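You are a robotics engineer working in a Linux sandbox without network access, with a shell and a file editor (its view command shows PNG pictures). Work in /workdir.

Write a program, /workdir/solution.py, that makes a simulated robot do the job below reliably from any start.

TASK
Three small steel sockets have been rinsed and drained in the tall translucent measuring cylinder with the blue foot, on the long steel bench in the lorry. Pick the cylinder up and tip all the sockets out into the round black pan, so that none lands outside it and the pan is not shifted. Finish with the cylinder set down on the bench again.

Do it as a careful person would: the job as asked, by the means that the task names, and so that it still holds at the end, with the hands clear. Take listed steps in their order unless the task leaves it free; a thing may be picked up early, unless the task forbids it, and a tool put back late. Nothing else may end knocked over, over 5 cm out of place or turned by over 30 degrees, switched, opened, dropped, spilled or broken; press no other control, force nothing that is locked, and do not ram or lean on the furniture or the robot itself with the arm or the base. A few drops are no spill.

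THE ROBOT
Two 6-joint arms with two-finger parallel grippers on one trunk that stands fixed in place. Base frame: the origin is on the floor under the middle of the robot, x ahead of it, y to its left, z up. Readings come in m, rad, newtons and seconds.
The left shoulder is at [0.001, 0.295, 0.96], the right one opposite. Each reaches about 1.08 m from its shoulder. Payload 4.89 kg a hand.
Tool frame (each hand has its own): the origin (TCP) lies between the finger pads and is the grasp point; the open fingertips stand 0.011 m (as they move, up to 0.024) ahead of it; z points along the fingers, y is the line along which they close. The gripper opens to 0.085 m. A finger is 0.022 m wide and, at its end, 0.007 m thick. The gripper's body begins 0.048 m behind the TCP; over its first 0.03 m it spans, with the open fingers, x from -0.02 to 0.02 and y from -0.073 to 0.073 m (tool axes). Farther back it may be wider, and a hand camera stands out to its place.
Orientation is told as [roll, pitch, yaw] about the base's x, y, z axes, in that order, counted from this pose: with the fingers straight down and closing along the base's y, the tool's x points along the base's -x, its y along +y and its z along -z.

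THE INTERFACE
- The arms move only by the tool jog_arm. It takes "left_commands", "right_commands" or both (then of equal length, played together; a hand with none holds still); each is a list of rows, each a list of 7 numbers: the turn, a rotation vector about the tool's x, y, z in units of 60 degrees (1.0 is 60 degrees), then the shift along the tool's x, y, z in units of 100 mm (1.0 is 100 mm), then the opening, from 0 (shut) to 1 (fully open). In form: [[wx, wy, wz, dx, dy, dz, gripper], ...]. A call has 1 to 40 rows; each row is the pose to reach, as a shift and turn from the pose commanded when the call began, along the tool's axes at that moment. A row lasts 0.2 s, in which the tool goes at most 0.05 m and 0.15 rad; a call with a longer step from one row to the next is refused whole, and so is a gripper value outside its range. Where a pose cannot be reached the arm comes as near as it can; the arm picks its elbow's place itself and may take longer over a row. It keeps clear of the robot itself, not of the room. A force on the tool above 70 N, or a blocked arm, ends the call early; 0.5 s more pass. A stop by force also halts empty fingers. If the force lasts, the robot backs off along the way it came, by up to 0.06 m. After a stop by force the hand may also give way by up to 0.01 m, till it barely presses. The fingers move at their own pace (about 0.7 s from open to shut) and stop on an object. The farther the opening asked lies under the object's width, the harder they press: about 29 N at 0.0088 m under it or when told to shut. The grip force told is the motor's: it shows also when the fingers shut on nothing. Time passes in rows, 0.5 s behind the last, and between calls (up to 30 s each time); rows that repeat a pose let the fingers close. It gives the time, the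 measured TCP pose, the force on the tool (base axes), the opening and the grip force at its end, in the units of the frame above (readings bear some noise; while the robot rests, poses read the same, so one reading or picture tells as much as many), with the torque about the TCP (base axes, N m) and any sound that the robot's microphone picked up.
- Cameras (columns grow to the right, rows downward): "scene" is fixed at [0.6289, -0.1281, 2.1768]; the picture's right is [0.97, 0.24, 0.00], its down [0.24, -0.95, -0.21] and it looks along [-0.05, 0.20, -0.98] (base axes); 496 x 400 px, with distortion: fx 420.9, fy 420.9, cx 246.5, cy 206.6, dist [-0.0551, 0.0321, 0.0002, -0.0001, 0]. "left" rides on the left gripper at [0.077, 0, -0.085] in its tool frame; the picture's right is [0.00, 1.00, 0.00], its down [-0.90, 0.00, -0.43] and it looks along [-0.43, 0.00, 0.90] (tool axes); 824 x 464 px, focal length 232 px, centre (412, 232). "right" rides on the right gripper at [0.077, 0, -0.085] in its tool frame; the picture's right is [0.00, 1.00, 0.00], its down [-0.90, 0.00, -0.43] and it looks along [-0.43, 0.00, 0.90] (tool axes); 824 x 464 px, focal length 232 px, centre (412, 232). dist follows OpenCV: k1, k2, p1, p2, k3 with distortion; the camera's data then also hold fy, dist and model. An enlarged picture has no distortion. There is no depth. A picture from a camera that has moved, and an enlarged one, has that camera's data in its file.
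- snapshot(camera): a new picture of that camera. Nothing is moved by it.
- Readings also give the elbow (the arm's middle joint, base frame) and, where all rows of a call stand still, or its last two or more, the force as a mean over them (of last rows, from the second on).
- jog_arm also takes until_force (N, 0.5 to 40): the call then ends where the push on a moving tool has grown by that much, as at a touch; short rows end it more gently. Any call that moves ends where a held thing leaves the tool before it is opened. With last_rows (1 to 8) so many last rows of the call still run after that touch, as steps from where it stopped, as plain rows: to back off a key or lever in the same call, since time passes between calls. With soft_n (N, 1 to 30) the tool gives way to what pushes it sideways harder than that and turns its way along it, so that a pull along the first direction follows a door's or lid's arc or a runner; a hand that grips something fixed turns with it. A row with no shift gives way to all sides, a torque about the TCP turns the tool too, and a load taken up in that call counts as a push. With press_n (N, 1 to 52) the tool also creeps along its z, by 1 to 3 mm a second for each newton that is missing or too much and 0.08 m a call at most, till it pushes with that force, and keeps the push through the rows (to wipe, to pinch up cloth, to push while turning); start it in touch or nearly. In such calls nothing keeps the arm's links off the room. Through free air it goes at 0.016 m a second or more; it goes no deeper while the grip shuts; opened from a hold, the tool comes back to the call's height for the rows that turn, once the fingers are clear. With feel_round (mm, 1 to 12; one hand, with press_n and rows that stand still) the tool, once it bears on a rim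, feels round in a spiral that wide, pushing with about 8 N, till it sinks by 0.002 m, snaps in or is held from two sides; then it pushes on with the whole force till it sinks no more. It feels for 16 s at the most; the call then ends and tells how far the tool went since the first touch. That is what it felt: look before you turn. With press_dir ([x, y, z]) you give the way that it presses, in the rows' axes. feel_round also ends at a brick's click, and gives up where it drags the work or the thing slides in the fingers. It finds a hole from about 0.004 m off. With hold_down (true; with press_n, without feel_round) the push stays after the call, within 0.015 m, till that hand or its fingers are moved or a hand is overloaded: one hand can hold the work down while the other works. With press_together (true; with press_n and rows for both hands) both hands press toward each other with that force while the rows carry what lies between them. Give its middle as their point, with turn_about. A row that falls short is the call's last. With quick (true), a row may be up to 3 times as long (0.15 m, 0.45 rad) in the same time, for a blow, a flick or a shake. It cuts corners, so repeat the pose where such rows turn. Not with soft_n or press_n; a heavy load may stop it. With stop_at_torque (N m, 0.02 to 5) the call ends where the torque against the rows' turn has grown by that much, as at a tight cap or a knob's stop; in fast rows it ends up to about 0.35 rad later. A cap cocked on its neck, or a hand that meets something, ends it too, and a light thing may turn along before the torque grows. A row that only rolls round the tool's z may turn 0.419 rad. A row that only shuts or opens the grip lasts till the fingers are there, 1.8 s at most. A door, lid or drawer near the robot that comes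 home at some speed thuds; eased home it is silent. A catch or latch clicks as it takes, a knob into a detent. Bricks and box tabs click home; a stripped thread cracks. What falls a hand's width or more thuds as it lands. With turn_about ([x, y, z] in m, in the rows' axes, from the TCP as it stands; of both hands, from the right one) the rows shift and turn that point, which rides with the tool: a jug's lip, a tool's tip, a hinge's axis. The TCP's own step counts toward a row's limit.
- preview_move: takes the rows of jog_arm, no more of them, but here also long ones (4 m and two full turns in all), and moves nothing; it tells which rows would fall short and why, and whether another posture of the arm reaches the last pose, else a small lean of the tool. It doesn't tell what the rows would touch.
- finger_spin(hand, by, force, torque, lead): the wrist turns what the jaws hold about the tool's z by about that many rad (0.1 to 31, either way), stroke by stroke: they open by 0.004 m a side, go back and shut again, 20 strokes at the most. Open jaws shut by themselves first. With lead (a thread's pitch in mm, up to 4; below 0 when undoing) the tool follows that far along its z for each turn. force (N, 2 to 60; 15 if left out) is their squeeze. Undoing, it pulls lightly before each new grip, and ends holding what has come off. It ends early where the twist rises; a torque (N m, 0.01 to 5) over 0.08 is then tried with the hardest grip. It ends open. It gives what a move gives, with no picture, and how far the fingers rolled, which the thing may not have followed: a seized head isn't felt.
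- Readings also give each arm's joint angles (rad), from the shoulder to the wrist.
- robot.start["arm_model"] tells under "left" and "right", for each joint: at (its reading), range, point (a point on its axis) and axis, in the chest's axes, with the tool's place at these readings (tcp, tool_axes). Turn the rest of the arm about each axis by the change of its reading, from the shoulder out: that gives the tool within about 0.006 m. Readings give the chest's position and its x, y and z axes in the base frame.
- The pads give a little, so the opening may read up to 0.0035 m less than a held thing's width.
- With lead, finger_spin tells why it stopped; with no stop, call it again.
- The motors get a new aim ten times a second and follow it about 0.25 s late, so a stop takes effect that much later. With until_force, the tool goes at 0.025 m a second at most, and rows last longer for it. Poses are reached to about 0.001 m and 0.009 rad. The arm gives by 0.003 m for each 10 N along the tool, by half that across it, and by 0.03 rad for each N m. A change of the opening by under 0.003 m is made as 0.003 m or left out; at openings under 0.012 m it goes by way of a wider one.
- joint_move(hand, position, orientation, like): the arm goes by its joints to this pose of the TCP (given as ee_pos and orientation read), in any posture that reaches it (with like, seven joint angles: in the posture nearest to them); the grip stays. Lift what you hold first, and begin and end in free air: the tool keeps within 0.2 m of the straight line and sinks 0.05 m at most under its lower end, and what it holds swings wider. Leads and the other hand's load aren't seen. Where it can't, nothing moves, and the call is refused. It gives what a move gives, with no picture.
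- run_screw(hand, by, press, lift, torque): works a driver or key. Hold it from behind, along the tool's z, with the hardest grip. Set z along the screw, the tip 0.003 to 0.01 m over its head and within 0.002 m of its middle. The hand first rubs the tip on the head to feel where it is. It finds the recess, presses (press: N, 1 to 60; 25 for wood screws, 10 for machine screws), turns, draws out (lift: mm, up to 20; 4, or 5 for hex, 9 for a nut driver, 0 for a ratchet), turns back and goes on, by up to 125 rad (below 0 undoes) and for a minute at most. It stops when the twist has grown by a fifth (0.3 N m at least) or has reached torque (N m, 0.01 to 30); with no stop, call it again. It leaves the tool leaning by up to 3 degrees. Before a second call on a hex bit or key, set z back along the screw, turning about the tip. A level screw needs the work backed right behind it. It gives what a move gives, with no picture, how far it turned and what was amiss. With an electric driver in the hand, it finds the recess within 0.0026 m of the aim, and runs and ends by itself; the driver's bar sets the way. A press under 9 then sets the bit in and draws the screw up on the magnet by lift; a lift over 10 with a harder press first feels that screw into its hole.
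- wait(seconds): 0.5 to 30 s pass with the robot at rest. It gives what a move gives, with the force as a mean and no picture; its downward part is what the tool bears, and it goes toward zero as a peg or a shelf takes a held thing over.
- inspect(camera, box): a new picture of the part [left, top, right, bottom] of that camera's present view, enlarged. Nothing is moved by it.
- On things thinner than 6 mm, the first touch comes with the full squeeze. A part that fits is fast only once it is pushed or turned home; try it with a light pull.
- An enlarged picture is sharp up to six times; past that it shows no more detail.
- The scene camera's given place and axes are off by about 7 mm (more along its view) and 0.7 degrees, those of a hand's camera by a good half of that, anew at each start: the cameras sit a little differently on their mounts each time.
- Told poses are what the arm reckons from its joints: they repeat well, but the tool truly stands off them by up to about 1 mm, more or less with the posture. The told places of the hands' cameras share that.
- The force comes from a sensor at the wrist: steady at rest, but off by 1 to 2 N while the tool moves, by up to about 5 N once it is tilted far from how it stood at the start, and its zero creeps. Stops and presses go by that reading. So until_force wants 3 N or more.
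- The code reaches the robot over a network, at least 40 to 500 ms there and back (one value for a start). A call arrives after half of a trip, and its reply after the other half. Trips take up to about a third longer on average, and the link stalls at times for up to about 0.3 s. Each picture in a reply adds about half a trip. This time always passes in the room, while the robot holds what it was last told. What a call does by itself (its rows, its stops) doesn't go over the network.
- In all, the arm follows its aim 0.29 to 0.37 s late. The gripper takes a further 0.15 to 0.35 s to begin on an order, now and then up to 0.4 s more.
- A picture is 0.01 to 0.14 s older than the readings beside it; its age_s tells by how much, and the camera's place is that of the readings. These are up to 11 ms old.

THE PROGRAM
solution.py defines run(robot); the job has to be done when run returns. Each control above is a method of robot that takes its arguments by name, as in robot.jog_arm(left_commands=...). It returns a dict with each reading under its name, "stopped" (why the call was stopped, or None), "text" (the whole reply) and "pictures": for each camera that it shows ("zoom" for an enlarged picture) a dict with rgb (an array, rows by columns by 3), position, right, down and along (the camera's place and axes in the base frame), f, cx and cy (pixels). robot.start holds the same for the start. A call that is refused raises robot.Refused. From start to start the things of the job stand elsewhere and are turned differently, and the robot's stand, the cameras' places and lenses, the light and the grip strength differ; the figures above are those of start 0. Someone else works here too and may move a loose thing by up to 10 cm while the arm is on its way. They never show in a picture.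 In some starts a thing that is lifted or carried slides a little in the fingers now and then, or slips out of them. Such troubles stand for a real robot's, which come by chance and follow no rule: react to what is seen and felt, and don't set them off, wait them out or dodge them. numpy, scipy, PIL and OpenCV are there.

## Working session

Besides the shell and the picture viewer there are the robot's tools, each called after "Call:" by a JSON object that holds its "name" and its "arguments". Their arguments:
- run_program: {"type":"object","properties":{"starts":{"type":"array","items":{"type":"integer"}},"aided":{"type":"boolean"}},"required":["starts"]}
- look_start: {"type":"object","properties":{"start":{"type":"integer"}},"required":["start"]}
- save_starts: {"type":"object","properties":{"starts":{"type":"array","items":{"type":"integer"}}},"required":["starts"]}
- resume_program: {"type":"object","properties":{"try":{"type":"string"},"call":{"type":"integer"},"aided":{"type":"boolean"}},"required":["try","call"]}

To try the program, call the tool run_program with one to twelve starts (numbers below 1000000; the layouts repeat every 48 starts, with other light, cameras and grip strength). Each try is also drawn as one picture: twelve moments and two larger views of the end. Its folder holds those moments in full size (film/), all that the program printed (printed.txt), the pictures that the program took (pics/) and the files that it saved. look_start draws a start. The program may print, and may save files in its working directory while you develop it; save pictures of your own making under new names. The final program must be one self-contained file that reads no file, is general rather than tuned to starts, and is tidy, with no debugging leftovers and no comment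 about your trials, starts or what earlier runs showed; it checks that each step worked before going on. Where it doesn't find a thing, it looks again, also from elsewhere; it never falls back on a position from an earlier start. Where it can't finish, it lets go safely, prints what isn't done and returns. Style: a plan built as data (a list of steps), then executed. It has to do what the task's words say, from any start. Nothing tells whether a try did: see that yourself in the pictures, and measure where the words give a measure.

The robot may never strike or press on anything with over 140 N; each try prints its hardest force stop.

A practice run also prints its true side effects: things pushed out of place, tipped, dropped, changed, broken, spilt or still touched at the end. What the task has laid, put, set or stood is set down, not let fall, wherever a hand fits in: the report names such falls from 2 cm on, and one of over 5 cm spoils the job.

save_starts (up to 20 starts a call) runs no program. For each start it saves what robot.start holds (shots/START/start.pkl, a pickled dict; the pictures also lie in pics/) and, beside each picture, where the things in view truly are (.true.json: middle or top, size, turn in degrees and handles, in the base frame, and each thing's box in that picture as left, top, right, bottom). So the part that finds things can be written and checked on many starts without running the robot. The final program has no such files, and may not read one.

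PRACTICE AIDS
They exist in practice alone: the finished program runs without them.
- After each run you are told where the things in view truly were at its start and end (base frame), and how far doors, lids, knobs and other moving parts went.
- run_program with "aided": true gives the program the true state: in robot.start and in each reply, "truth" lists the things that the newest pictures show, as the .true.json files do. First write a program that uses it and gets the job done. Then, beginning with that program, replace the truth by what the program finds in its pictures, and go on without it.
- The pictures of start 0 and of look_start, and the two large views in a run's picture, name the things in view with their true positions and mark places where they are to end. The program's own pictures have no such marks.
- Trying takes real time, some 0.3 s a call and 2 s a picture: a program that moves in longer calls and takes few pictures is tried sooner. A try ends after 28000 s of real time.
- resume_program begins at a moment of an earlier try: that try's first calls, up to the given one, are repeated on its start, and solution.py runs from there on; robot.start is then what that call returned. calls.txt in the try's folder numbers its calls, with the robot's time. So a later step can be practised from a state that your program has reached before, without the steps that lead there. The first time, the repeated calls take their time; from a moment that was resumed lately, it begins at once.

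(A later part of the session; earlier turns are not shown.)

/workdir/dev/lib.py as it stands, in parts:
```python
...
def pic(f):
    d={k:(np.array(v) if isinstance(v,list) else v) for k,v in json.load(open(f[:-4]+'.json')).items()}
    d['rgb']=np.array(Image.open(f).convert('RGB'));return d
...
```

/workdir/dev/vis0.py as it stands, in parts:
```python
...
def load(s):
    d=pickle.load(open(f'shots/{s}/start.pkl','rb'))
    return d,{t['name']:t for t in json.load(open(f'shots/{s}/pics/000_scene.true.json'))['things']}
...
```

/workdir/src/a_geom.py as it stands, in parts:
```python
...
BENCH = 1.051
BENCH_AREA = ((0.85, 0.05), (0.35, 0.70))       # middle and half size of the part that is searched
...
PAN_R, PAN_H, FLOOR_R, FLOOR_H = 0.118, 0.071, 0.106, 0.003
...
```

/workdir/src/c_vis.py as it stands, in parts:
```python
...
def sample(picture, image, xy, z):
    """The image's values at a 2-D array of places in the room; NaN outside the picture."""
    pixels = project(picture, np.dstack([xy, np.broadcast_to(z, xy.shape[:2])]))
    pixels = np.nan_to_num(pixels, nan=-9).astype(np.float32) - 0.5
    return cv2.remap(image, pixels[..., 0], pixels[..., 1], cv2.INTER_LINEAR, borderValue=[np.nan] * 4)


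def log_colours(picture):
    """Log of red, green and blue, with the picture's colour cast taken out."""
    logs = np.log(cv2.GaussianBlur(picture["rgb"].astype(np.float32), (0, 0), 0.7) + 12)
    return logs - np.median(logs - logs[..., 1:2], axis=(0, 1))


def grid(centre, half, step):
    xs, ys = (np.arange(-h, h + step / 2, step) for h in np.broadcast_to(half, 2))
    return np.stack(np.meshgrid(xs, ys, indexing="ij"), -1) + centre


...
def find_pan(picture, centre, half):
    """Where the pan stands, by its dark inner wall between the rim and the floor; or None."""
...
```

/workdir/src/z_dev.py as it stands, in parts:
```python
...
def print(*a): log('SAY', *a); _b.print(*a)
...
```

```bash
cd /workdir && cat src/c_vis.py && cat src/d_job.py
```

```text
# ------------------------------------------------------------------------------------- seeing

def project(picture, points):
    offset = points - picture["position"]
    depth = offset @ picture["along"]
    depth = np.where(depth > 0.01, depth, np.nan)
    x, y = offset @ picture["right"] / depth, offset @ picture["down"] / depth
    if picture.get("dist") is not None:
        k1, k2, p1, p2, k3 = picture["dist"]
        r = x * x + y * y
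        gain = 1 + r * (k1 + r * (k2 + r * k3))
        x, y = x * gain + 2 * p1 * x * y + p2 * (r + 2 * x * x), y * gain + p1 * (r + 2 * y * y) + 2 * p2 * x * y
    return np.stack([picture["cx"] + picture["f"] * x, picture["cy"] + picture.get("fy", picture["f"]) * y], -1)


def sample(picture, image, xy, z):
    """The image's values at a 2-D array of places in the room; NaN outside the picture."""
    pixels = project(picture, np.dstack([xy, np.broadcast_to(z, xy.shape[:2])]))
    pixels = np.nan_to_num(pixels, nan=-9).astype(np.float32) - 0.5
    return cv2.remap(image, pixels[..., 0], pixels[..., 1], cv2.INTER_LINEAR, borderValue=[np.nan] * 4)


def log_colours(picture):
    """Log of red, green and blue, with the picture's colour cast taken out."""
    logs = np.log(cv2.GaussianBlur(picture["rgb"].astype(np.float32), (0, 0), 0.7) + 12)
    return logs - np.median(logs - logs[..., 1:2], axis=(0, 1))


def grid(centre, half, step):
    xs, ys = (np.arange(-h, h + step / 2, step) for h in np.broadcast_to(half, 2))
    return np.stack(np.meshgrid(xs, ys, indexing="ij"), -1) + centre


def edge(picture, image, centres, normals, radius, z, gap):
    """For each centre and direction: +1 where the image falls across the circle, -1 where it rises."""
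    inner, outer = (sample(picture, image, centres[:, None] + r * normals, z) for r in (radius - gap, radius + gap))
    return np.nan_to_num(np.tanh(inner - outer))


def facing_away(picture, centres, normals, radius):
    """Slope of the line of sight along each outward normal of a circle; above 0 on its far side."""
    camera = picture["position"]
    return ((centres[:, None] + radius * normals - camera[:2]) * normals).sum(-1) / (camera[2] - BENCH)


def mean_over(shown, values):
    return (values * shown).sum(1) / np.maximum(shown.sum(1), 0.45 * shown.shape[1])


def search(score, centre, half, finest):
    """The best centre for a round outline and its score, coarse to fine."""
    for step, gap, count in ((0.008, 0.007, 32), (0.002, 0.004, 64), (0.0005, finest, 96)):
        centres = grid(centre, half, step).reshape(-1, 2)
        scores = score(centres, circle(count), gap)
        centre, half = centres[scores.argmax()], 2 * step
    return centre, scores.max()


def blueness(picture):
    logs = log_colours(picture)
    return (logs[..., 2] - logs[..., 0]) * (logs[..., 1] - logs[..., 0] > 0.08)


def foot_outline(picture, centres, normals):
    """Height of the foot's outline as the camera sees it, and where the tube does not hide it."""
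    camera = picture["position"]
    rim = (FOOT_R - 0.004) * normals
    sight = (camera[:2] - centres[:, None] - rim) * TUBE_H / (camera[2] - BENCH)
    nearest = np.clip(-(rim * sight).sum(-1) / (sight * sight).sum(-1), 0, 1)
    shown = np.linalg.norm(rim + nearest[..., None] * sight, axis=-1) > TUBE_R
    return BENCH + FOOT_H * (facing_away(picture, centres, normals, FOOT_R) > 0), shown


def find_foot(picture, centre, half):
    """Where the blue foot stands on the bench, or None."""
    blue = 2 * np.clip((blueness(picture) - 0.2) / 0.25, 0, 1)

    def score(centres, normals, gap):
        z, shown = foot_outline(picture, centres, normals)
        return mean_over(shown, edge(picture, blue, centres, normals, FOOT_R, z, gap))

    xy, quality = search(score, centre, half, 0.003)
    return xy if quality > 0.6 else None


def range_foot(picture, xy):
    """Corrects the foot's place in a close view by its apparent size, which the camera's mount cannot falsify."""
    normals, radii = circle(180), FOOT_R + np.arange(-0.008, 0.008, 0.0002)
    (z,), (shown,) = foot_outline(picture, xy[None], normals)
    normals, z = normals[shown], z[shown]
    rgb = picture["rgb"].astype(np.float32)
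    profiles = sample(picture, rgb[..., 2] - rgb[..., 0], xy + radii[:, None] * normals[:, None], z[:, None])
    falls = -gaussian_filter1d(np.nan_to_num(profiles), 4, axis=1, order=1)
    points = radii[falls.argmax(1), None] * normals
    fit = least_squares(lambda v: np.linalg.norm(points - v[:2], axis=1) - v[2], [0, 0, FOOT_R],
                        loss="cauchy", f_scale=0.0007).x
    camera = picture["position"][:2]
    return camera + (xy + fit[:2] - camera) / np.clip(fit[2] / FOOT_R, 0.88, 1.12)


def find_pan(picture, centre, half):
    """Where the pan stands, by its dark inner wall between the rim and the floor; or None."""
    light = 5 * log_colours(picture).mean(-1)

    def score(centres, normals, gap):
        shown = facing_away(picture, centres, normals, PAN_R) > -0.05
        floor = edge(picture, light, centres, normals, FLOOR_R, BENCH + FLOOR_H, gap)
        rim = edge(picture, light, centres, normals, PAN_R, BENCH + PAN_H, gap)
        return mean_over(shown, (floor - rim) / 2)

    xy, quality = search(score, centre, half, 0.003)
    return xy if quality > 0.55 else None


def find_vice(picture, beyond):
    """The y at which the deep blue vice begins to the left of y = beyond; inf if none is in view."""
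    logs = log_colours(picture)
    places = grid((BENCH_AREA[0][0], beyond + 0.5), (0.3, 0.5), 0.004)
    deep_blue = sample(picture, logs[..., 2] - logs[..., 1], places, BENCH) > 0.4
    deep_blue = cv2.morphologyEx(deep_blue.astype(np.uint8), cv2.MORPH_OPEN, np.ones((5, 5))) > 0
    return places[deep_blue][:, 1].min() if deep_blue.any() else np.inf


def find_seat(picture, pose):
    """How the tube sits in the hand, from its outline: (height of the grasp on it, lean in rad), or None."""
    light = np.log(cv2.GaussianBlur(picture["rgb"].astype(np.float32).mean(-1), (0, 0), 1.2) + 12)
    flanks, rims = (np.tanh(np.abs(cv2.Sobel(light, -1, *order)) / 0.07) for order in ((1, 0), (0, 1)))
    eye = (picture["position"] - pose.p) @ pose.R
    arc = np.radians(np.r_[-60:61:10, 130:231:20])

    def score(seats, tolerance):
        top, aside, deep, lean = seats.T[..., None]

        def strength(image, along, angle):
            x, z = along + 0 * angle, -TUBE_R * np.cos(angle)
            local = np.stack(np.broadcast_arrays(x * np.cos(lean) - z * np.sin(lean), aside + TUBE_R * np.sin(angle),
                                                 deep + x * np.sin(lean) + z * np.cos(lean)), -1)
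            points = pose.p + local @ pose.R.T
            spread = cv2.GaussianBlur(cv2.dilate(image, np.ones((tolerance, tolerance))), (0, 0), tolerance / 4)
            return np.nan_to_num(sample(picture, spread, points[..., :2], points[..., 2])).mean(1)

        along = top * np.linspace(0.2, 1, 10)
        tangent = np.arccos(TUBE_R / (deep + along * lean - eye[2]))
        return (strength(flanks, along, tangent) + strength(flanks, along, -tangent) + 2 * strength(rims, top, arc)) / 4

    def around(best, *spans):
        return best + np.stack(np.meshgrid(*(np.linspace(-h, h, n) for h, n in spans)), -1).reshape(-1, 4)

    seats = around(np.array([0.06, 0, 0, 0]), (0.045, 61), (0.006, 5), (0.018, 10), (0.2, 9))
    best = seats[score(seats, 5).argmax()]
    seats = around(best, (0.003, 13), (0.002, 7), (0.004, 9), (0.05, 7))
    scores = score(seats, 1)
    return seats[scores.argmax()], scores.max()


# ------------------------------------------------------------------------------------- doing

class Retry(Exception):
    """A step did not work out: look again and make a new plan."""


class GiveUp(Exception):
    """The job cannot be finished."""


class Job:
    ASIDE = np.array([-0.35, -0.25, 0, 1.15, 0.90, np.pi / 2, -0.35])       # fingers down, out of the way
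    READY = np.array([-0.25, -0.30, 0, 1.75, -0.12, -1.32, 0.0])            # fingers ahead, over everything

    def __init__(self, robot):
        self.robot = robot
        self.state = robot.start
        chest = np.array(self.state["chest position"])
        self.arms = {side: Arm(self.state["arm_model"][side], chest) for side in SIDES}
        self.planner = Planner(self.arms)
        self.grip = {side: OPEN for side in SIDES}
        self.cylinder = None                    # where it stands, or last stood
        self.bias = np.zeros(2)                 # true place less the scene camera's
        self.emptied = False

    # Moving

    def pose(self, side):
        R = Rotation.from_euler("xyz", self.state[side + "_orientation"]).as_matrix() @ FINGERS_DOWN
        return Pose(np.array(self.state[side + "_ee_pos"]), R)

    def angles(self, side):
        return np.array(self.state[side + "_joint angles"])

    def jog(self, side, poses, **options):
        now = self.pose(side)
        rows = [[*Rotation.from_matrix(now.R.T @ pose.R).as_rotvec() / np.radians(60),
                 *now.R.T @ (pose.p - now.p) / 0.1, self.grip[side]] for pose in poses]
        self.state = self.robot.jog_arm(**{side + "_commands": np.array(rows).tolist()}, **options)

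    def glide(self, side, route, speed=0.14, rate=0.45):
        """Follows a route, starting and stopping gently; speed and rate are means, per second."""
        poses = [self.pose(side)] + list(route)
        times = np.cumsum([0] + [max(distance(a.p, b.p) / speed, angle_between(a.R, b.R) / rate, 1e-4)
                                 for a, b in zip(poses, poses[1:])])
        calls = int(times[-1] / 7.4) + 1
        rows = int(times[-1] / calls / 0.2) + 3
        for call in range(calls):
            at = (call + ease(np.arange(1, rows + 1) / rows)) / calls * times[-1]
            part = interpolate(poses, times, np.minimum(at, times[-1]))
            self.jog(side, part)
            self.confirm(side, part[-1])

    def confirm(self, side, goal):
        if self.state["stopped"]:
            raise Retry(f"the {side} arm was stopped: {self.state['stopped']}")
        if self.grip[side] == SHUT and not self.holding(side):
            raise Retry(f"the cylinder is no longer in the {side} hand")
        now = self.pose(side)
        if distance(now.p, goal.p) > 0.012 or angle_between(now.R, goal.R) > 0.08:
            raise Retry(f"the {side} arm fell short of its goal")

    def swing(self, side, goal):
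        """Goes straight in joint space, on one side of the wrist's singular posture."""
        self.glide(side, [self.arms[side].forward(joints) for joints in np.linspace(self.angles(side), goal, 20)])

    def cross(self, side, goal):
        """Takes the wrist through its singular posture by a short move of the joints."""
        pose = self.arms[side].forward(goal)
        with warnings.catch_warnings():
            warnings.simplefilter("ignore")                     # gimbal lock does no harm here
            orientation = Rotation.from_matrix(pose.R @ FINGERS_DOWN).as_euler("xyz")
        try:
            self.state = self.robot.joint_move(hand=side, position=pose.p.tolist(),
                                               orientation=orientation.tolist(), like=goal.tolist())
        except self.robot.Refused:
            self.swing(side, goal)
        if np.abs(self.angles(side) - goal).max() > 0.5:
            raise Retry(f"the {side} wrist did not turn over")

    def set_grip(self, side, grip):
        self.grip[side] = grip
        self.jog(side, [self.pose(side)] * 2)

    def holding(self, side):
        return self.grip[side] == SHUT and abs(self.state[side + "_gripper_width"] - 2 * TUBE_R) < 0.009

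    def heading(self, side):
        fingers = self.pose(side).R[:, 2]
        return np.arctan2(fingers[1], fingers[0])

    # Looking

    def picture(self, camera):
        return self.robot.snapshot(camera=camera)["pictures"][camera]

    def locate(self, find):
        xy = find(self.picture("scene"), *BENCH_AREA)
        return None if xy is None else xy + self.bias

    def survey(self):
        scene = self.picture("scene")
        self.cylinder, self.planner.pan = (find(scene, *BENCH_AREA) + self.bias for find in (find_foot, find_pan))
        self.planner.vice = min(find_vice(picture, self.planner.pan[1]) for picture in
                                (scene, self.robot.start["pictures"]["left"]))

    def watch_pan(self):
        """Measures the pan's place again; tells whether it has moved."""
        xy = self.locate(find_pan)
        if xy is None:
            return False
        moved = distance(xy, self.planner.pan) > 0.012
        self.planner.pan = xy
        return moved

    # Steps

    def stand_aside(self):
        for side in SIDES:
            if self.angles(side)[5] > 0:
                self.swing(side, self.ASIDE)

    def get_ready(self, side):
        if self.angles(side)[5] > 0:
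            before, after = (self.ASIDE + (self.READY - self.ASIDE) * (bend - self.ASIDE[5])
                             / (self.READY[5] - self.ASIDE[5]) for bend in (0.28, -0.28))
            self.swing(side, before)
            self.cross(side, after)
        self.swing(side, self.READY)

    def pick(self, side):
        heading = self.planner.grasp(side, self.cylinder)[1]
        before = shifted(level(self.cylinder, BENCH + GRIP_H, heading), back=STANDOFF)
        self.glide(side, [level(before.p, TRANSIT, heading), before])
        xy = find_foot(self.picture(side), self.cylinder, 0.15)
        self.glide(side, [shifted(level(xy, BENCH + GRIP_H, heading), back=0.07)])
        xy = find_foot(self.picture(side), xy, 0.15)
        seen = find_foot(self.picture("scene"), xy, 0.06)
        if seen is not None:
            self.bias = xy - seen
        self.cylinder = xy
        at = level(xy, BENCH + GRIP_H, heading)
        self.glide(side, [shifted(at, back=0.05), at], speed=0.07)
        self.set_grip(side, SHUT)
        self.confirm(side, at)
        self.glide(side, [shifted(at, up=LIFT)], speed=0.06)

    def carry(self, side, goal):
        self.glide(side, self.planner.carry_route(side, self.pose(side), goal), speed=0.1)

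    def tip(self, side):
        self.watch_pan()
        pour = self.planner.pour(side, self.cylinder)[1]
        route = self.planner.pour_route(pour)
        self.carry(side, route[0])
        self.watch_pan()
        route = self.planner.pour_route(pour)
        safe = list(self.planner.TILTS).index(SAFE_TILT)
        self.glide(side, route[:safe + 1], speed=0.08, rate=0.35)
        self.watch_pan()
        self.glide(side, route[safe:], speed=0.05, rate=0.16)
        self.state = self.robot.wait(seconds=1.0)
        self.glide(side, route[::-1], speed=0.1)
        self.emptied = True

    def set_down(self, side, spot):
        heading = self.planner.grasp(side, spot)[1]
        at = level(spot, BENCH + self.planner.grip_h, heading)
        self.carry(side, shifted(at, up=LIFT))
        self.jog(side, [shifted(at, up=up) for up in np.arange(LIFT - 0.004, -0.012, -0.004)], until_force=4)
        self.set_grip(side, OPEN)
        self.cylinder = spot

    def withdraw(self, side):
        back = shifted(self.pose(side), back=STANDOFF)
        self.glide(side, [back], speed=0.1)
        self.glide(side, [level(back.p, TRANSIT, self.heading(side)), self.arms[side].forward(self.READY)])

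    def plan(self):
        cost, side, helper, spot = self.planner.share(self.cylinder)
        steps = [(self.stand_aside,)]
        if helper:
            steps += [(self.get_ready, helper), (self.pick, helper), (self.set_down, helper, spot),
                      (self.withdraw, helper)]
        return steps + [(self.get_ready, side), (self.pick, side), (self.tip, side),
                        (self.set_down, side, spot), (self.withdraw, side)]


def run(robot):
    job = Job(robot)
    job.survey()
    for step, *arguments in job.plan():
        step(*arguments)
```

```bash
cd /workdir && cat src/z_dev.py && cat dev/lib.py && cat dev/slide.py && cat dev/seat.py && cat dev/plan_t.py && ls runs shots | head -100
```

```text
# ---- dev wrapper
_run = run
import builtins as _b
_log = open('log.txt', 'w')
def log(*a): _b.print(*a, file=_log, flush=True)
def print(*a): log('SAY', *a); _b.print(*a)
def _truth(r):
    return {t['name'].replace('measuring ', '').replace('drain ', '').replace(' mm socket', ''): (t['centre'], t.get('tilt')) for t in r.get('truth') or [] if 'vice' not in t['name']}
class _Spy:
    def __init__(s, robot): s.r = robot; s.start = robot.start; s.Refused = robot.Refused; s.side = 'right'
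    def __getattr__(s, name):
        def f(**kw):
            try: r = getattr(s.r, name)(**kw)
            except s.Refused as e:
                log('REFUSED', name, e); raise
            if name in ('jog_arm', 'joint_move', 'wait'):
                s.side = h = kw.get('hand') or ('left' if 'left_commands' in kw else 'right' if 'right_commands' in kw else s.side)
                extra = [l for l in r['text'].split('\n') if not l.startswith(('left', 'right', 'chest', 'time', 'stopped'))]
                log(r['time'], name, h, r[h + '_ee_pos'], 'w', r[h + '_gripper_width'], r[h + '_grip_force'], 'F', r[h + '_wrist_force'], r[h + '_torque'], r['stopped'], extra)
                if DEV_PICS and name != 'joint_move' and r[h + '_gripper_width'] < .08:
                    s.r.snapshot(camera=h); t = s.r.snapshot(camera='scene'); log('      ', _truth(t))
            elif 'truth' in r: log('   pic', kw.get('camera'), _truth(r))
            return r
        return f
def _wrap(name):
    g = globals()[name]
    def f(*a, **k):
        r = g(*a, **k); log('   ', name, np.round(r, 4) if isinstance(r, (np.ndarray, float)) else r); return r
    globals()[name] = f
def run(robot):
    for n in [n for n in globals() if n.startswith(('find_', 'count_')) or n == 'search']: _wrap(n)
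    _run(_Spy(robot))
    if DEV_PICS:
        t = robot.snapshot(camera='scene'); pic = t['pictures']['scene']
        for f, r, z in ((find_pan, .135, .035), (find_foot, .07, .08)):
            xy = f(pic, *BENCH_AREA)
            if xy is None: continue
            uv = project(pic, np.c_[xy + r * circle(16), np.full(16, BENCH + z)])
            robot.inspect(camera='scene', box=[int(v) for v in (*np.maximum(uv.min(0), 0), *np.minimum(uv.max(0), (496, 400)))])
import sys,json,glob,pickle,re
sys.path.insert(0,'/workdir/dev')
from vis0 import load
exec(''.join(open(f'/workdir/src/{n}.py').read() for n in('a_geom','b_plan','c_vis','d_job')))
from PIL import Image
def pic(f):
    d={k:(np.array(v) if isinstance(v,list) else v) for k,v in json.load(open(f[:-4]+'.json')).items()}
    d['rgb']=np.array(Image.open(f).convert('RGB'));return d
_search=search;Q=[]
def search(*a,**k):
    r=_search(*a,**k);Q.append(r);return r
import sys,glob,re,numpy as np
for r in sorted(sum((glob.glob(f'runs/{a}*') for a in sys.argv[1:]),[])):
    try:L=open(r+'/log.txt').read().split('\n')
    except: continue
    o=[];z=[];q=[];say=[]
    for a,b in zip(L,L[1:]):
        m=re.match(r'([\d.]+) (jog_arm|wait) \w+ (\[.*?\]) w ([\d.]+)',a)
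        if m and b.strip().startswith("{'cyl"):
            c=eval(b)['cylinder'];o.append(int(np.linalg.norm(np.array(c[0])-eval(m[3]))*1e3))
        if m and 'stopped' in a: z.append(eval(m[3])[2])
        if 'search' in a:q.append(float(re.findall(r'float\d+\(([-\d.e]+)',a)[-1]))
        if a.startswith(('SAY','REFUSED')):say.append(a[:150])
    print(r[5:],o,z,'minq',round(min(q),2),*say)
exec(open('dev/lib.py').read())
import time
def held(r):
    L=open(r+'/log.txt').read().split('\n');out=[]
    fs=sorted(glob.glob(r+'/pics/*_[lr]*.png'))[2:];ps=[pic(f) for f in fs];k=0
    for a,b in zip(L,L[1:]):
        m=re.match(r'([\d.]+) (jog_arm|wait) \w+ (\[.*?\]) w ([\d.]+)',a)
        if m and b.strip().startswith("{'cyl"):
            p=np.array(eval(m[3]));c=eval(b)['cylinder']
            while k<len(ps):
                q=ps[k];k+=1
                z=.9031*q['along']-.4295*q['down'];x=-.4295*q['along']-.9031*q['down'];R=np.array([x,q['right'],z]).T
                if distance(q['position'],p+R@[.077,0,-.085])<.004: out.append((fs[k-1],q,Pose(p,R),(np.array(c[0])-p)@R));break
    return out
if __name__=='__main__':
  for r in sorted(glob.glob('runs/009*')+glob.glob('runs/010*')):
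    o=[];qs=[];ar=[];t0=time.time()
    for f,q,pose,c in held(r):
        s,k=find_seat(q,pose);o.append(round((s[0]-(c[0]+.08))*1e3));qs.append(k)
        ar.append(int((blueness(q)[340:,330:494]>.4).sum()))
    if o:print(r[5:],o,np.min(qs).round(2),ar,round((time.time()-t0)/len(o),1))
import sys,time;sys.path.insert(0,'dev')
from vis0 import load
exec(open('src/a_geom.py').read()+open('src/b_plan.py').read())
for s in range(48):
    d,T=load(s);P=Planner({h:Arm(d['arm_model'][h],np.array(d['chest position'])) for h in SIDES})
    P.pan=np.array(T['drain pan']['centre'][:2]);c=np.array(T['measuring cylinder']['centre'][:2]);P.vice=.62 if s not in(11,20) else .72
    t0=time.time();cost,side,other,spot=P.share(c);dt=time.time()-t0
    k,pour=P.pour(side,spot);r=P.pour_route(pour)
    fall=balls(r,cylinder_shape(GRIP_H)[-16:])[0][...,2].min(1)-BENCH
    print(s,c,P.pan,round(cost,2),side,other,spot.round(2) if other else '','grasp',np.degrees(P.grasp(side,spot)[1]).round(),'pour',np.degrees(pour.heading).round(),pour.hand,np.degrees(pour.dip).round(),pour.short,(fall[[20,22,24,26]]*1e3).round(),round(dt,1))
runs:
004_start12
005_start0
006_start0
007_start0
008_start0
009_start1
009_start12
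009_start14
009_start21
009_start26
009_start3
009_start4
009_start7
010_start101
010_start102
010_start105
010_start106
010_start107
010_start109
010_start111
010_start112
010_start113
010_start116

shots:
0
1
10
11
12
13
14
15
16
17
18
19
2
20
21
22
23
24
25
26
27
28
29
3
30
31
32
33
34
35
36
37
38
39
4
40
41
42
43
44
45
46
47
48
49
5
50
51
52
53
54
55
56
57
58
59
6
7
8
9
```

```bash
cd /workdir && ls runs/010_start116 runs/010_start116/pics | head -80; cat runs/010_start116/log.txt | cut -c1-260 | head -90
```

```text
runs/010_start116:
calls.txt
film
film.png
log.txt
pics
printed.txt
solution.py

runs/010_start116/pics:
000_left.json
000_left.png
000_right.json
000_right.png
000_scene.json
000_scene.png
001_scene.json
001_scene.png
011_left.json
011_left.png
014_left.json
014_left.png
015_scene.json
015_scene.png
018_left.json
018_left.png
019_scene.json
019_scene.png
021_left.json
021_left.png
022_scene.json
022_scene.png
023_scene.json
023_scene.png
025_left.json
025_left.png
026_scene.json
026_scene.png
027_scene.json
027_scene.png
030_left.json
030_left.png
031_scene.json
031_scene.png
032_scene.json
032_scene.png
035_left.json
035_left.png
036_scene.json
036_scene.png
038_left.json
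038_left.png
039_scene.json
039_scene.png
042_left.json
042_left.png
043_scene.json
043_scene.png
045_left.json
045_left.png
046_scene.json
046_scene.png
048_left.json
048_left.png
049_scene.json
049_scene.png
054_scene.json
054_scene.png
055_zoom.json
055_zoom.png
056_zoom.json
056_zoom.png
   pic scene {'cylinder': ([0.8, 0.004, 1.131], 0), 'pan': ([0.824, 0.475, 1.086], 0), '6': ([0.809, -0.007, 1.069], 0), '7': ([0.809, 0.015, 1.069], 0), '10': ([0.787, 0.004, 1.069], 0)}
    search (array([0.785, 0.011]), np.float64(0.9143920442951259))
    find_foot [0.785 0.011]
    search (array([0.8025, 0.4825]), np.float64(0.9704216851128472))
    find_pan [0.8025 0.4825]
    find_vice 0.7425
    find_vice 0.7145
5.6 jog_arm right [0.39, -0.3977, 1.3728] w 0.0851 0.0 F [0.4, -0.2, 0.1] [0.01, 0.08, 0.01] None []
8.3 jog_arm left [0.3891, 0.3974, 1.3733] w 0.0851 0.0 F [0.3, -0.7, -0.3] [0.09, 0.03, 0.01] None []
12.7 jog_arm left [0.4348, 0.1535, 1.4145] w 0.0851 0.0 F [-1.9, 0.9, -4.9] [-0.85, -0.17, 0.23] None []
14.2 joint_move left [0.5129, 0.171, 1.4424] w 0.0851 0.1 F [-4.6, 1.8, -4.4] [-0.67, -0.28, 0.42] None []
18.0 jog_arm left [0.5898, 0.3556, 1.3132] w 0.0851 0.1 F [-5.7, 2.6, 0.5] [-0.1, -0.07, -0.4] None []
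22.4 jog_arm left [0.6631, 0.0589, 1.1332] w 0.0851 0.0 F [-5.3, 2.5, -2.0] [-0.26, -0.37, -0.07] None []
   pic left {'cylinder': ([0.8, 0.004, 1.131], 0), 'pan': ([0.824, 0.475, 1.086], 0), '6': ([0.809, -0.007, 1.069], 0), '7': ([0.809, 0.015, 1.069], 0), '10': ([0.787, 0.004, 1.069], 0)}
    search (array([0.7955, 0.0075]), np.float64(0.8738165039947068))
    find_foot [0.7955 0.0075]
24.2 jog_arm left [0.7303, 0.0333, 1.133] w 0.0851 0.1 F [-5.8, 2.7, -2.1] [-0.28, -0.41, -0.07] None []
   pic left {'cylinder': ([0.8, 0.004, 1.131], 0), 'pan': ([0.824, 0.475, 1.086], 0), '6': ([0.809, -0.007, 1.069], 0), '7': ([0.809, 0.015, 1.069], 0), '10': ([0.787, 0.004, 1.069], 0)}
    search (array([0.798, 0.006]), np.float64(0.9410696456681437))
    find_foot [0.798 0.006]
   pic scene {'cylinder': ([0.8, 0.004, 1.131], 0), 'pan': ([0.824, 0.475, 1.086], 0), '6': ([0.809, -0.007, 1.069], 0), '7': ([0.809, 0.015, 1.069], 0), '10': ([0.787, 0.004, 1.069], 0)}
    search (array([0.785, 0.011]), np.float64(0.9130470503622027))
    find_foot [0.785 0.011]
26.7 jog_arm left [0.7988, 0.006, 1.1326] w 0.0851 0.1 F [-5.8, 2.5, -1.5] [-0.24, -0.3, -0.07] None []
28.9 jog_arm left [0.7987, 0.006, 1.1328] w 0.0587 25.9 F [-5.7, 2.3, -1.3] [-0.22, -0.26, -0.04] None []
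       {'cylinder': ([0.801, 0.005, 1.131], 0), 'pan': ([0.824, 0.475, 1.086], 0), '6': ([0.81, -0.006, 1.069], 0), '7': ([0.81, 0.016, 1.069], 0), '10': ([0.788, 0.005, 1.069], 0)}
30.9 jog_arm left [0.7984, 0.0061, 1.1724] w 0.0587 26.8 F [-5.5, 2.4, -3.7] [-0.26, -0.38, -0.05] None []
       {'cylinder': ([0.801, 0.006, 1.17], 0), 'pan': ([0.824, 0.475, 1.086], 0), '6': ([0.81, -0.005, 1.108], 0), '7': ([0.81, 0.017, 1.108], 0), '10': ([0.788, 0.005, 1.108], 0)}
   pic scene {'cylinder': ([0.801, 0.006, 1.17], 0), 'pan': ([0.824, 0.475, 1.086], 0), '6': ([0.81, -0.005, 1.108], 0), '7': ([0.81, 0.017, 1.108], 0), '10': ([0.788, 0.005, 1.108], 0)}
    search (array([0.8025, 0.4825]), np.float64(0.9624349200536334))
    find_pan [0.8025 0.4825]
35.9 jog_arm left [0.8312, 0.2785, 1.1739] w 0.0583 26.8 F [-6.2, 2.1, 0.9] [-0.11, -0.08, -0.43] None []
       {'cylinder': ([0.836, 0.279, 1.131], 0), 'pan': ([0.824, 0.475, 1.086], 0), '6': ([0.848, 0.274, 1.069], 0), '7': ([0.838, 0.295, 1.069], 0), '10': ([0.824, 0.273, 1.069], 0)}
   pic scene {'cylinder': ([0.836, 0.279, 1.131], 0), 'pan': ([0.824, 0.475, 1.086], 0), '6': ([0.848, 0.274, 1.069], 0), '7': ([0.838, 0.295, 1.069], 0), '10': ([0.824, 0.273, 1.069], 0)}
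    search (array([0.8025, 0.4825]), np.float64(0.9729785010928199))
    find_pan [0.8025 0.4825]
41.3 jog_arm left [0.8244, 0.3633, 1.1812] w 0.0583 27.2 F [-5.0, 1.4, -0.5] [-0.04, -0.19, -0.28] None []
       {'cylinder': ([0.83, 0.325, 1.165], 70), 'pan': ([0.824, 0.475, 1.086], 0), '6': ([0.841, 0.273, 1.128], 70), '7': ([0.828, 0.273, 1.125], 70), '10': ([0.816, 0.27, 1.134], 70)}
   pic scene {'cylinder': ([0.83, 0.325, 1.165], 70), 'pan': ([0.824, 0.475, 1.086], 0), '6': ([0.841, 0.273, 1.128], 70), '7': ([0.828, 0.273, 1.125], 70), '10': ([0.816, 0.27, 1.134], 70)}
    search (array([0.8015, 0.484 ]), np.float64(0.8918067084418403))
    find_pan [0.8015 0.484 ]
49.8 jog_arm left [0.8454, 0.4145, 1.1871] w 0.0583 26.5 F [-4.4, 1.9, -0.6] [-0.15, -0.27, -0.31] None ['heard: thud']
       {'cylinder': ([0.863, 0.383, 1.21], 126), 'pan': ([0.824, 0.476, 1.086], 0), '10': ([0.76, 0.523, 1.064], 90)}
51.5 wait left [0.8454, 0.4145, 1.187] w 0.0583 26.3 F [-4.3, 1.8, -0.4] [-0.14, -0.25, -0.29] None []
       {'cylinder': ([0.863, 0.383, 1.21], 126), 'pan': ([0.824, 0.476, 1.086], 0), '10': ([0.76, 0.523, 1.064], 90)}
57.9 jog_arm left [0.8311, 0.2782, 1.174] w 0.0583 26.6 F [-5.9, 1.6, 2.9] [-0.18, 0.02, -0.44] None []
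       {'cylinder': ([0.838, 0.278, 1.134], 3), 'pan': ([0.824, 0.476, 1.086], 0), '6': ([0.802, 0.517, 1.061], 90), '7': ([0.778, 0.512, 1.062], 90), '10': ([0.76, 0.523, 1.064], 90)}
61.9 jog_arm left [0.7833, 0.0123, 1.1723] w 0.0583 26.4 F [-5.4, 4.4, 3.3] [-0.09, -0.14, -0.14] None []
       {'cylinder': ([0.788, 0.011, 1.132], 1), 'pan': ([0.824, 0.476, 1.086], 0), '6': ([0.802, 0.517, 1.061], 90), '7': ([0.778, 0.512, 1.062], 90), '10': ([0.76, 0.523, 1.064], 90)}
63.2 jog_arm left [0.785, 0.0112, 1.1709] w 0.0583 26.8 F [-5.1, 2.9, 0.3] [-0.1, -0.45, -0.09] stopped in row 3 (left hand): the force on the tool changed by as much as was asked; the commanded pose now lies on the row's line, as far along as the tool got []
       {'cylinder': ([0.789, 0.01, 1.131], 0), 'pan': ([0.824, 0.476, 1.086], 0), '6': ([0.802, 0.517, 1.061], 90), '7': ([0.778, 0.512, 1.062], 90), '10': ([0.76, 0.523, 1.064], 90)}
64.8 jog_arm left [0.7848, 0.011, 1.1707] w 0.0851 0.1 F [-5.6, 2.6, -1.6] [-0.25, -0.35, -0.07] None []
67.2 jog_arm left [0.6645, 0.059, 1.1703] w 0.0851 0.1 F [-4.7, 2.1, -1.9] [-0.24, -0.38, -0.07] None []
71.5 jog_arm left [0.5892, 0.3543, 1.3124] w 0.0851 0.0 F [-5.9, 2.7, -0.2] [-0.11, -0.17, -0.42] None []
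    search (array([0.8025, 0.4835]), np.float64(0.9611292642260355))
    find_pan [0.8025 0.4835]
    search (array([0.774, 0.016]), np.float64(0.9229629288858442))
    find_foot [0.774 0.016]
```

View /workdir/start0/pics/000_scene.png

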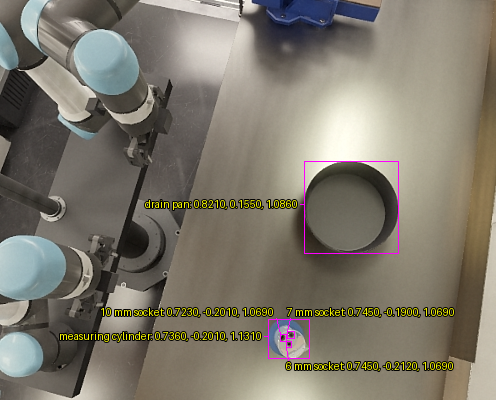

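```bash
cd /workdir && cat dev/mont.py && P=runs/010_start116/pics && python3 dev/mont.py 3 600 $P/011_left.png $P/014_left.png $P/018_left.png $P/021_left.png $P/025_left.png $P/030_left.png $P/035_left.png $P/042_left.png $P/048_left.png
```

```text
import sys
from PIL import Image,ImageDraw
# mont.py cols width files...
c,w=int(sys.argv[1]),int(sys.argv[2]);ims=[Image.open(f).convert('RGB') for f in sys.argv[3:]]
ims=[i.resize((w,i.height*w//i.width),Image.LANCZOS) for i in ims];h=max(i.height for i in ims)
W=Image.new('RGB',(c*w,h*((len(ims)+c-1)//c)))
for k,(i,f) in enumerate(zip(ims,sys.argv[3:])):
    ImageDraw.Draw(i).text((3,3),f.replace('runs/','').replace('/pics',''),fill='red');W.paste(i,(k%c*w,k//c*h))
W.save('/workdir/dev/t.png')
```

View /workdir/dev/t.png

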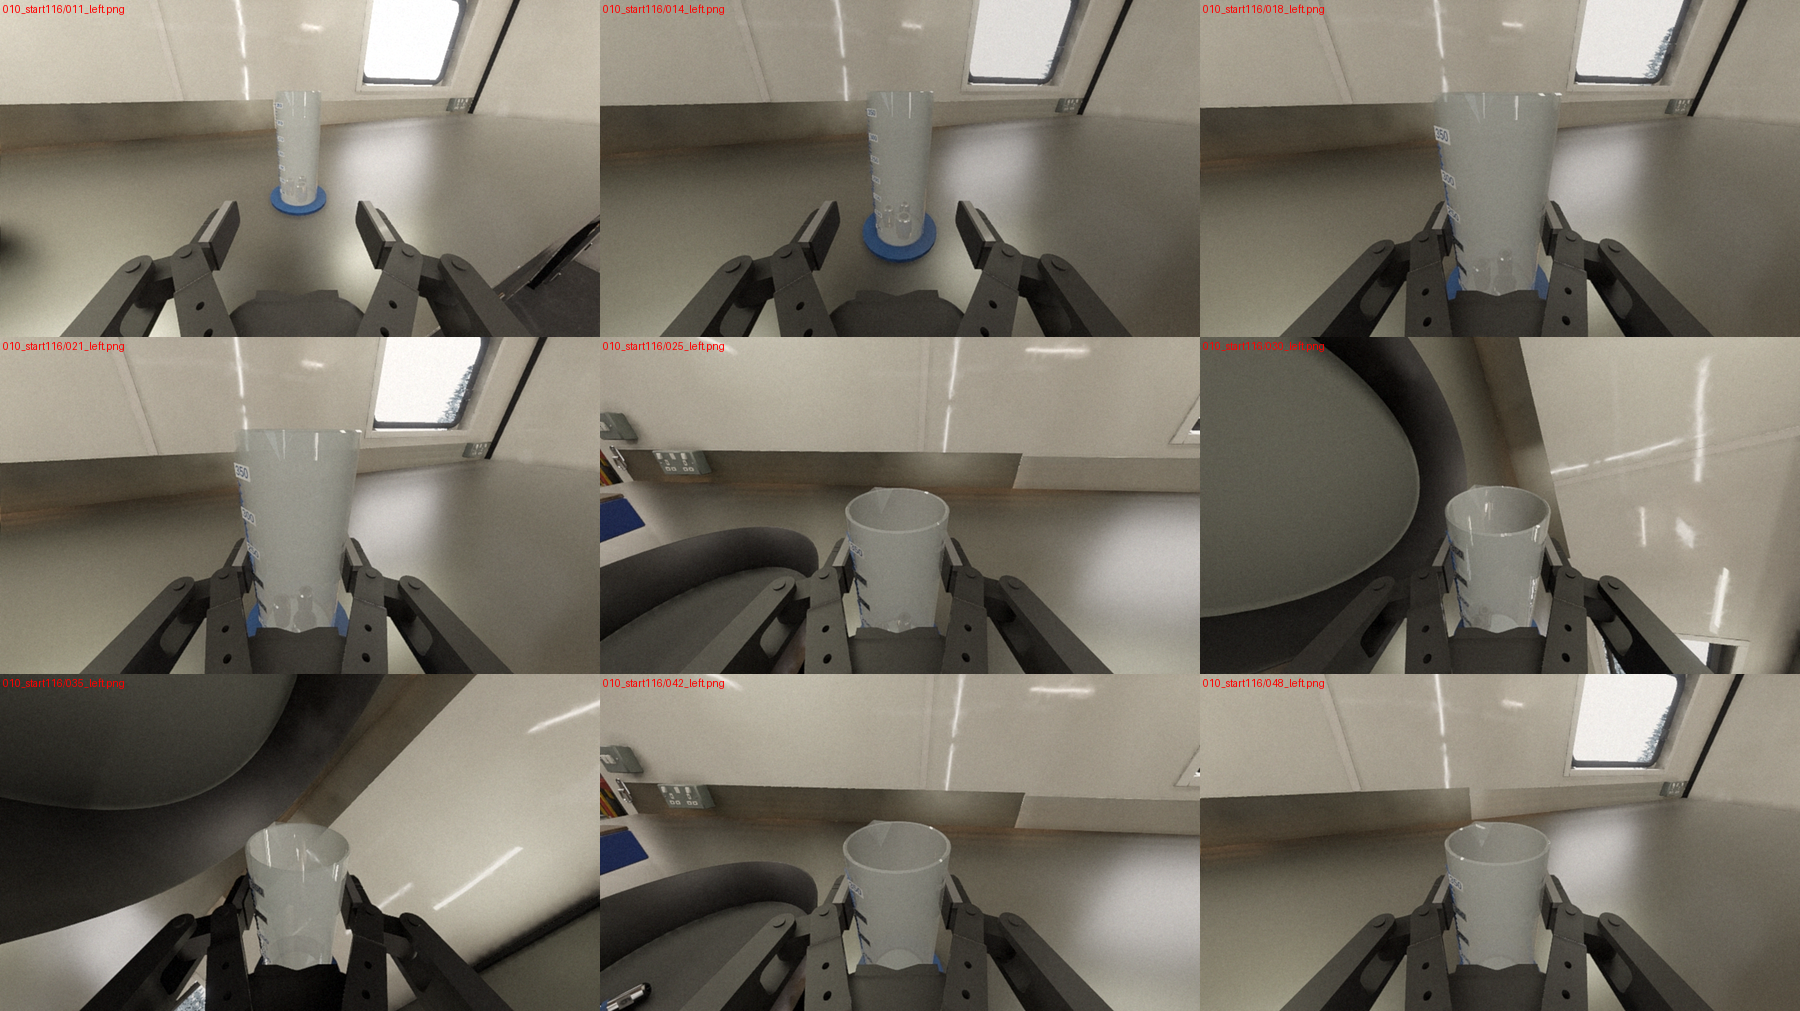

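```bash
cd /workdir && F=$(for r in runs/009* runs/010*; do ls $r/pics/*zoom.png 2>/dev/null | head -1; done); echo $F | wc -w; python3 -c "
from PIL import Image;import sys,json
f='$(echo $F | cut -d' ' -f1)';print(Image.open(f).size,json.load(open(f[:-4]+'.json')))"; python3 dev/mont.py 6 330 $F
```

```text
16
(496, 394) {'position': [0.7594, -0.0733, 2.2851], 'right': [0.9275, 0.3739, 0.0], 'down': [0.3686, -0.9145, -0.167], 'along': [-0.0624, 0.1549, -0.986], 'f': 1850.3, 'cx': -285.5, 'cy': 333.3, 'age_s': 0.022}
```

View /workdir/dev/t.png

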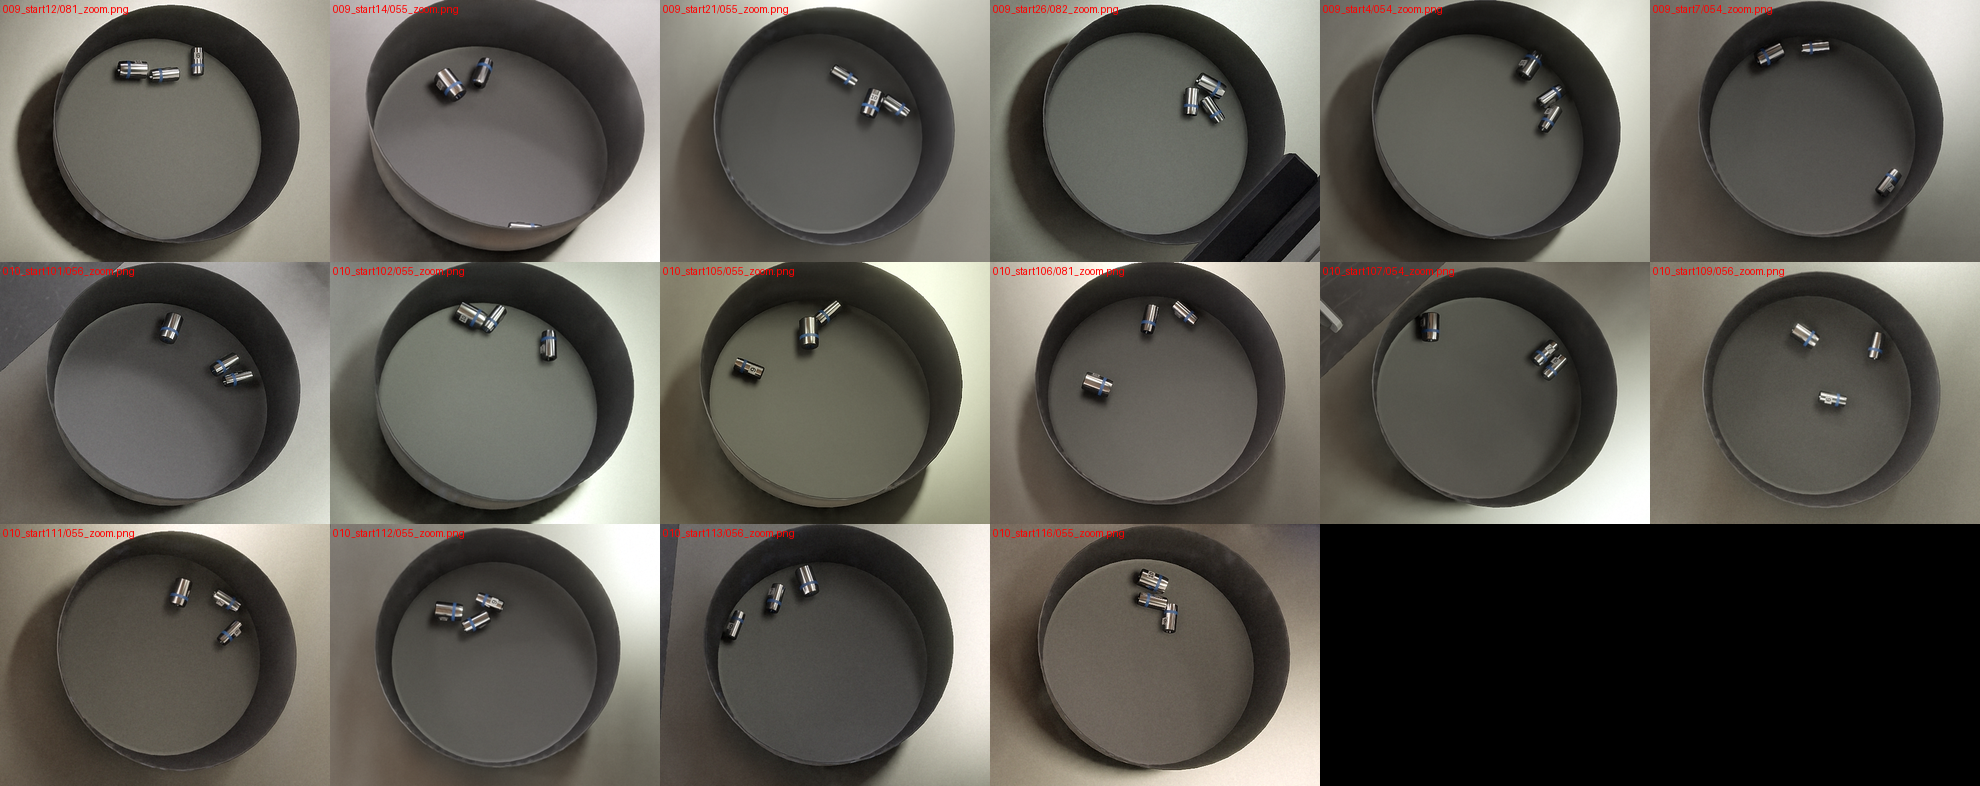

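```bash
cd /workdir && cat > dev/count.py <<'EOF'
exec(open('dev/lib.py').read())
def peaks(picture, pan):
    places = grid(pan, FLOOR_R + 0.004, 0.0005)
    inside = np.linalg.norm(places - pan, axis=-1) < FLOOR_R + 0.004
    logs = log_colours(picture)
    blue = np.nan_to_num(sample(picture, logs[..., 2] - logs[..., 0], places, BENCH + 0.012))
    blue = cv2.GaussianBlur(blue, (0, 0), 3) - cv2.GaussianBlur(blue, (0, 0), 20)
    blue *= inside
    out=[]
    for _ in range(5):
        i=np.unravel_index(blue.argmax(),blue.shape);out.append(round(float(blue[i]),2))
        blue[np.linalg.norm(places-places[i],axis=-1)<.012]=0
    return out
for r in sorted(glob.glob('runs/009*')+glob.glob('runs/010*')):
    fs=sorted(glob.glob(r+'/pics/*zoom.png'))
    if not fs: continue
    p=pic(fs[0]);s=pic(sorted(glob.glob(r+'/pics/*scene.png'))[-1])
    xy=find_pan(s,*BENCH_AREA);print(r,peaks(p,xy))
EOF
python3 dev/count.py
```

```text
runs/009_start12 [0.46, 0.39, 0.39, 0.36, 0.16]
runs/009_start14 [0.55, 0.52, 0.35, 0.24, 0.21]
runs/009_start21 [0.56, 0.52, 0.42, 0.36, 0.34]
runs/009_start26 [0.44, 0.42, 0.41, 0.41, 0.3]
runs/009_start4 [0.51, 0.49, 0.48, 0.45, 0.1]
runs/009_start7 [0.54, 0.51, 0.46, 0.38, 0.15]
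runs/010_start101 [0.49, 0.48, 0.47, 0.36, 0.27]
runs/010_start102 [0.57, 0.54, 0.35, 0.29, 0.19]
runs/010_start105 [0.5, 0.5, 0.44, 0.39, 0.35]
runs/010_start106 [0.58, 0.51, 0.41, 0.36, 0.28]
runs/010_start107 [0.6, 0.47, 0.39, 0.38, 0.15]
runs/010_start109 [0.53, 0.49, 0.41, 0.35, 0.29]
runs/010_start111 [0.56, 0.52, 0.45, 0.45, 0.34]
runs/010_start112 [0.54, 0.51, 0.41, 0.4, 0.33]
runs/010_start113 [0.49, 0.4, 0.39, 0.35, 0.27]
runs/010_start116 [0.49, 0.45, 0.43, 0.4, 0.17]
```

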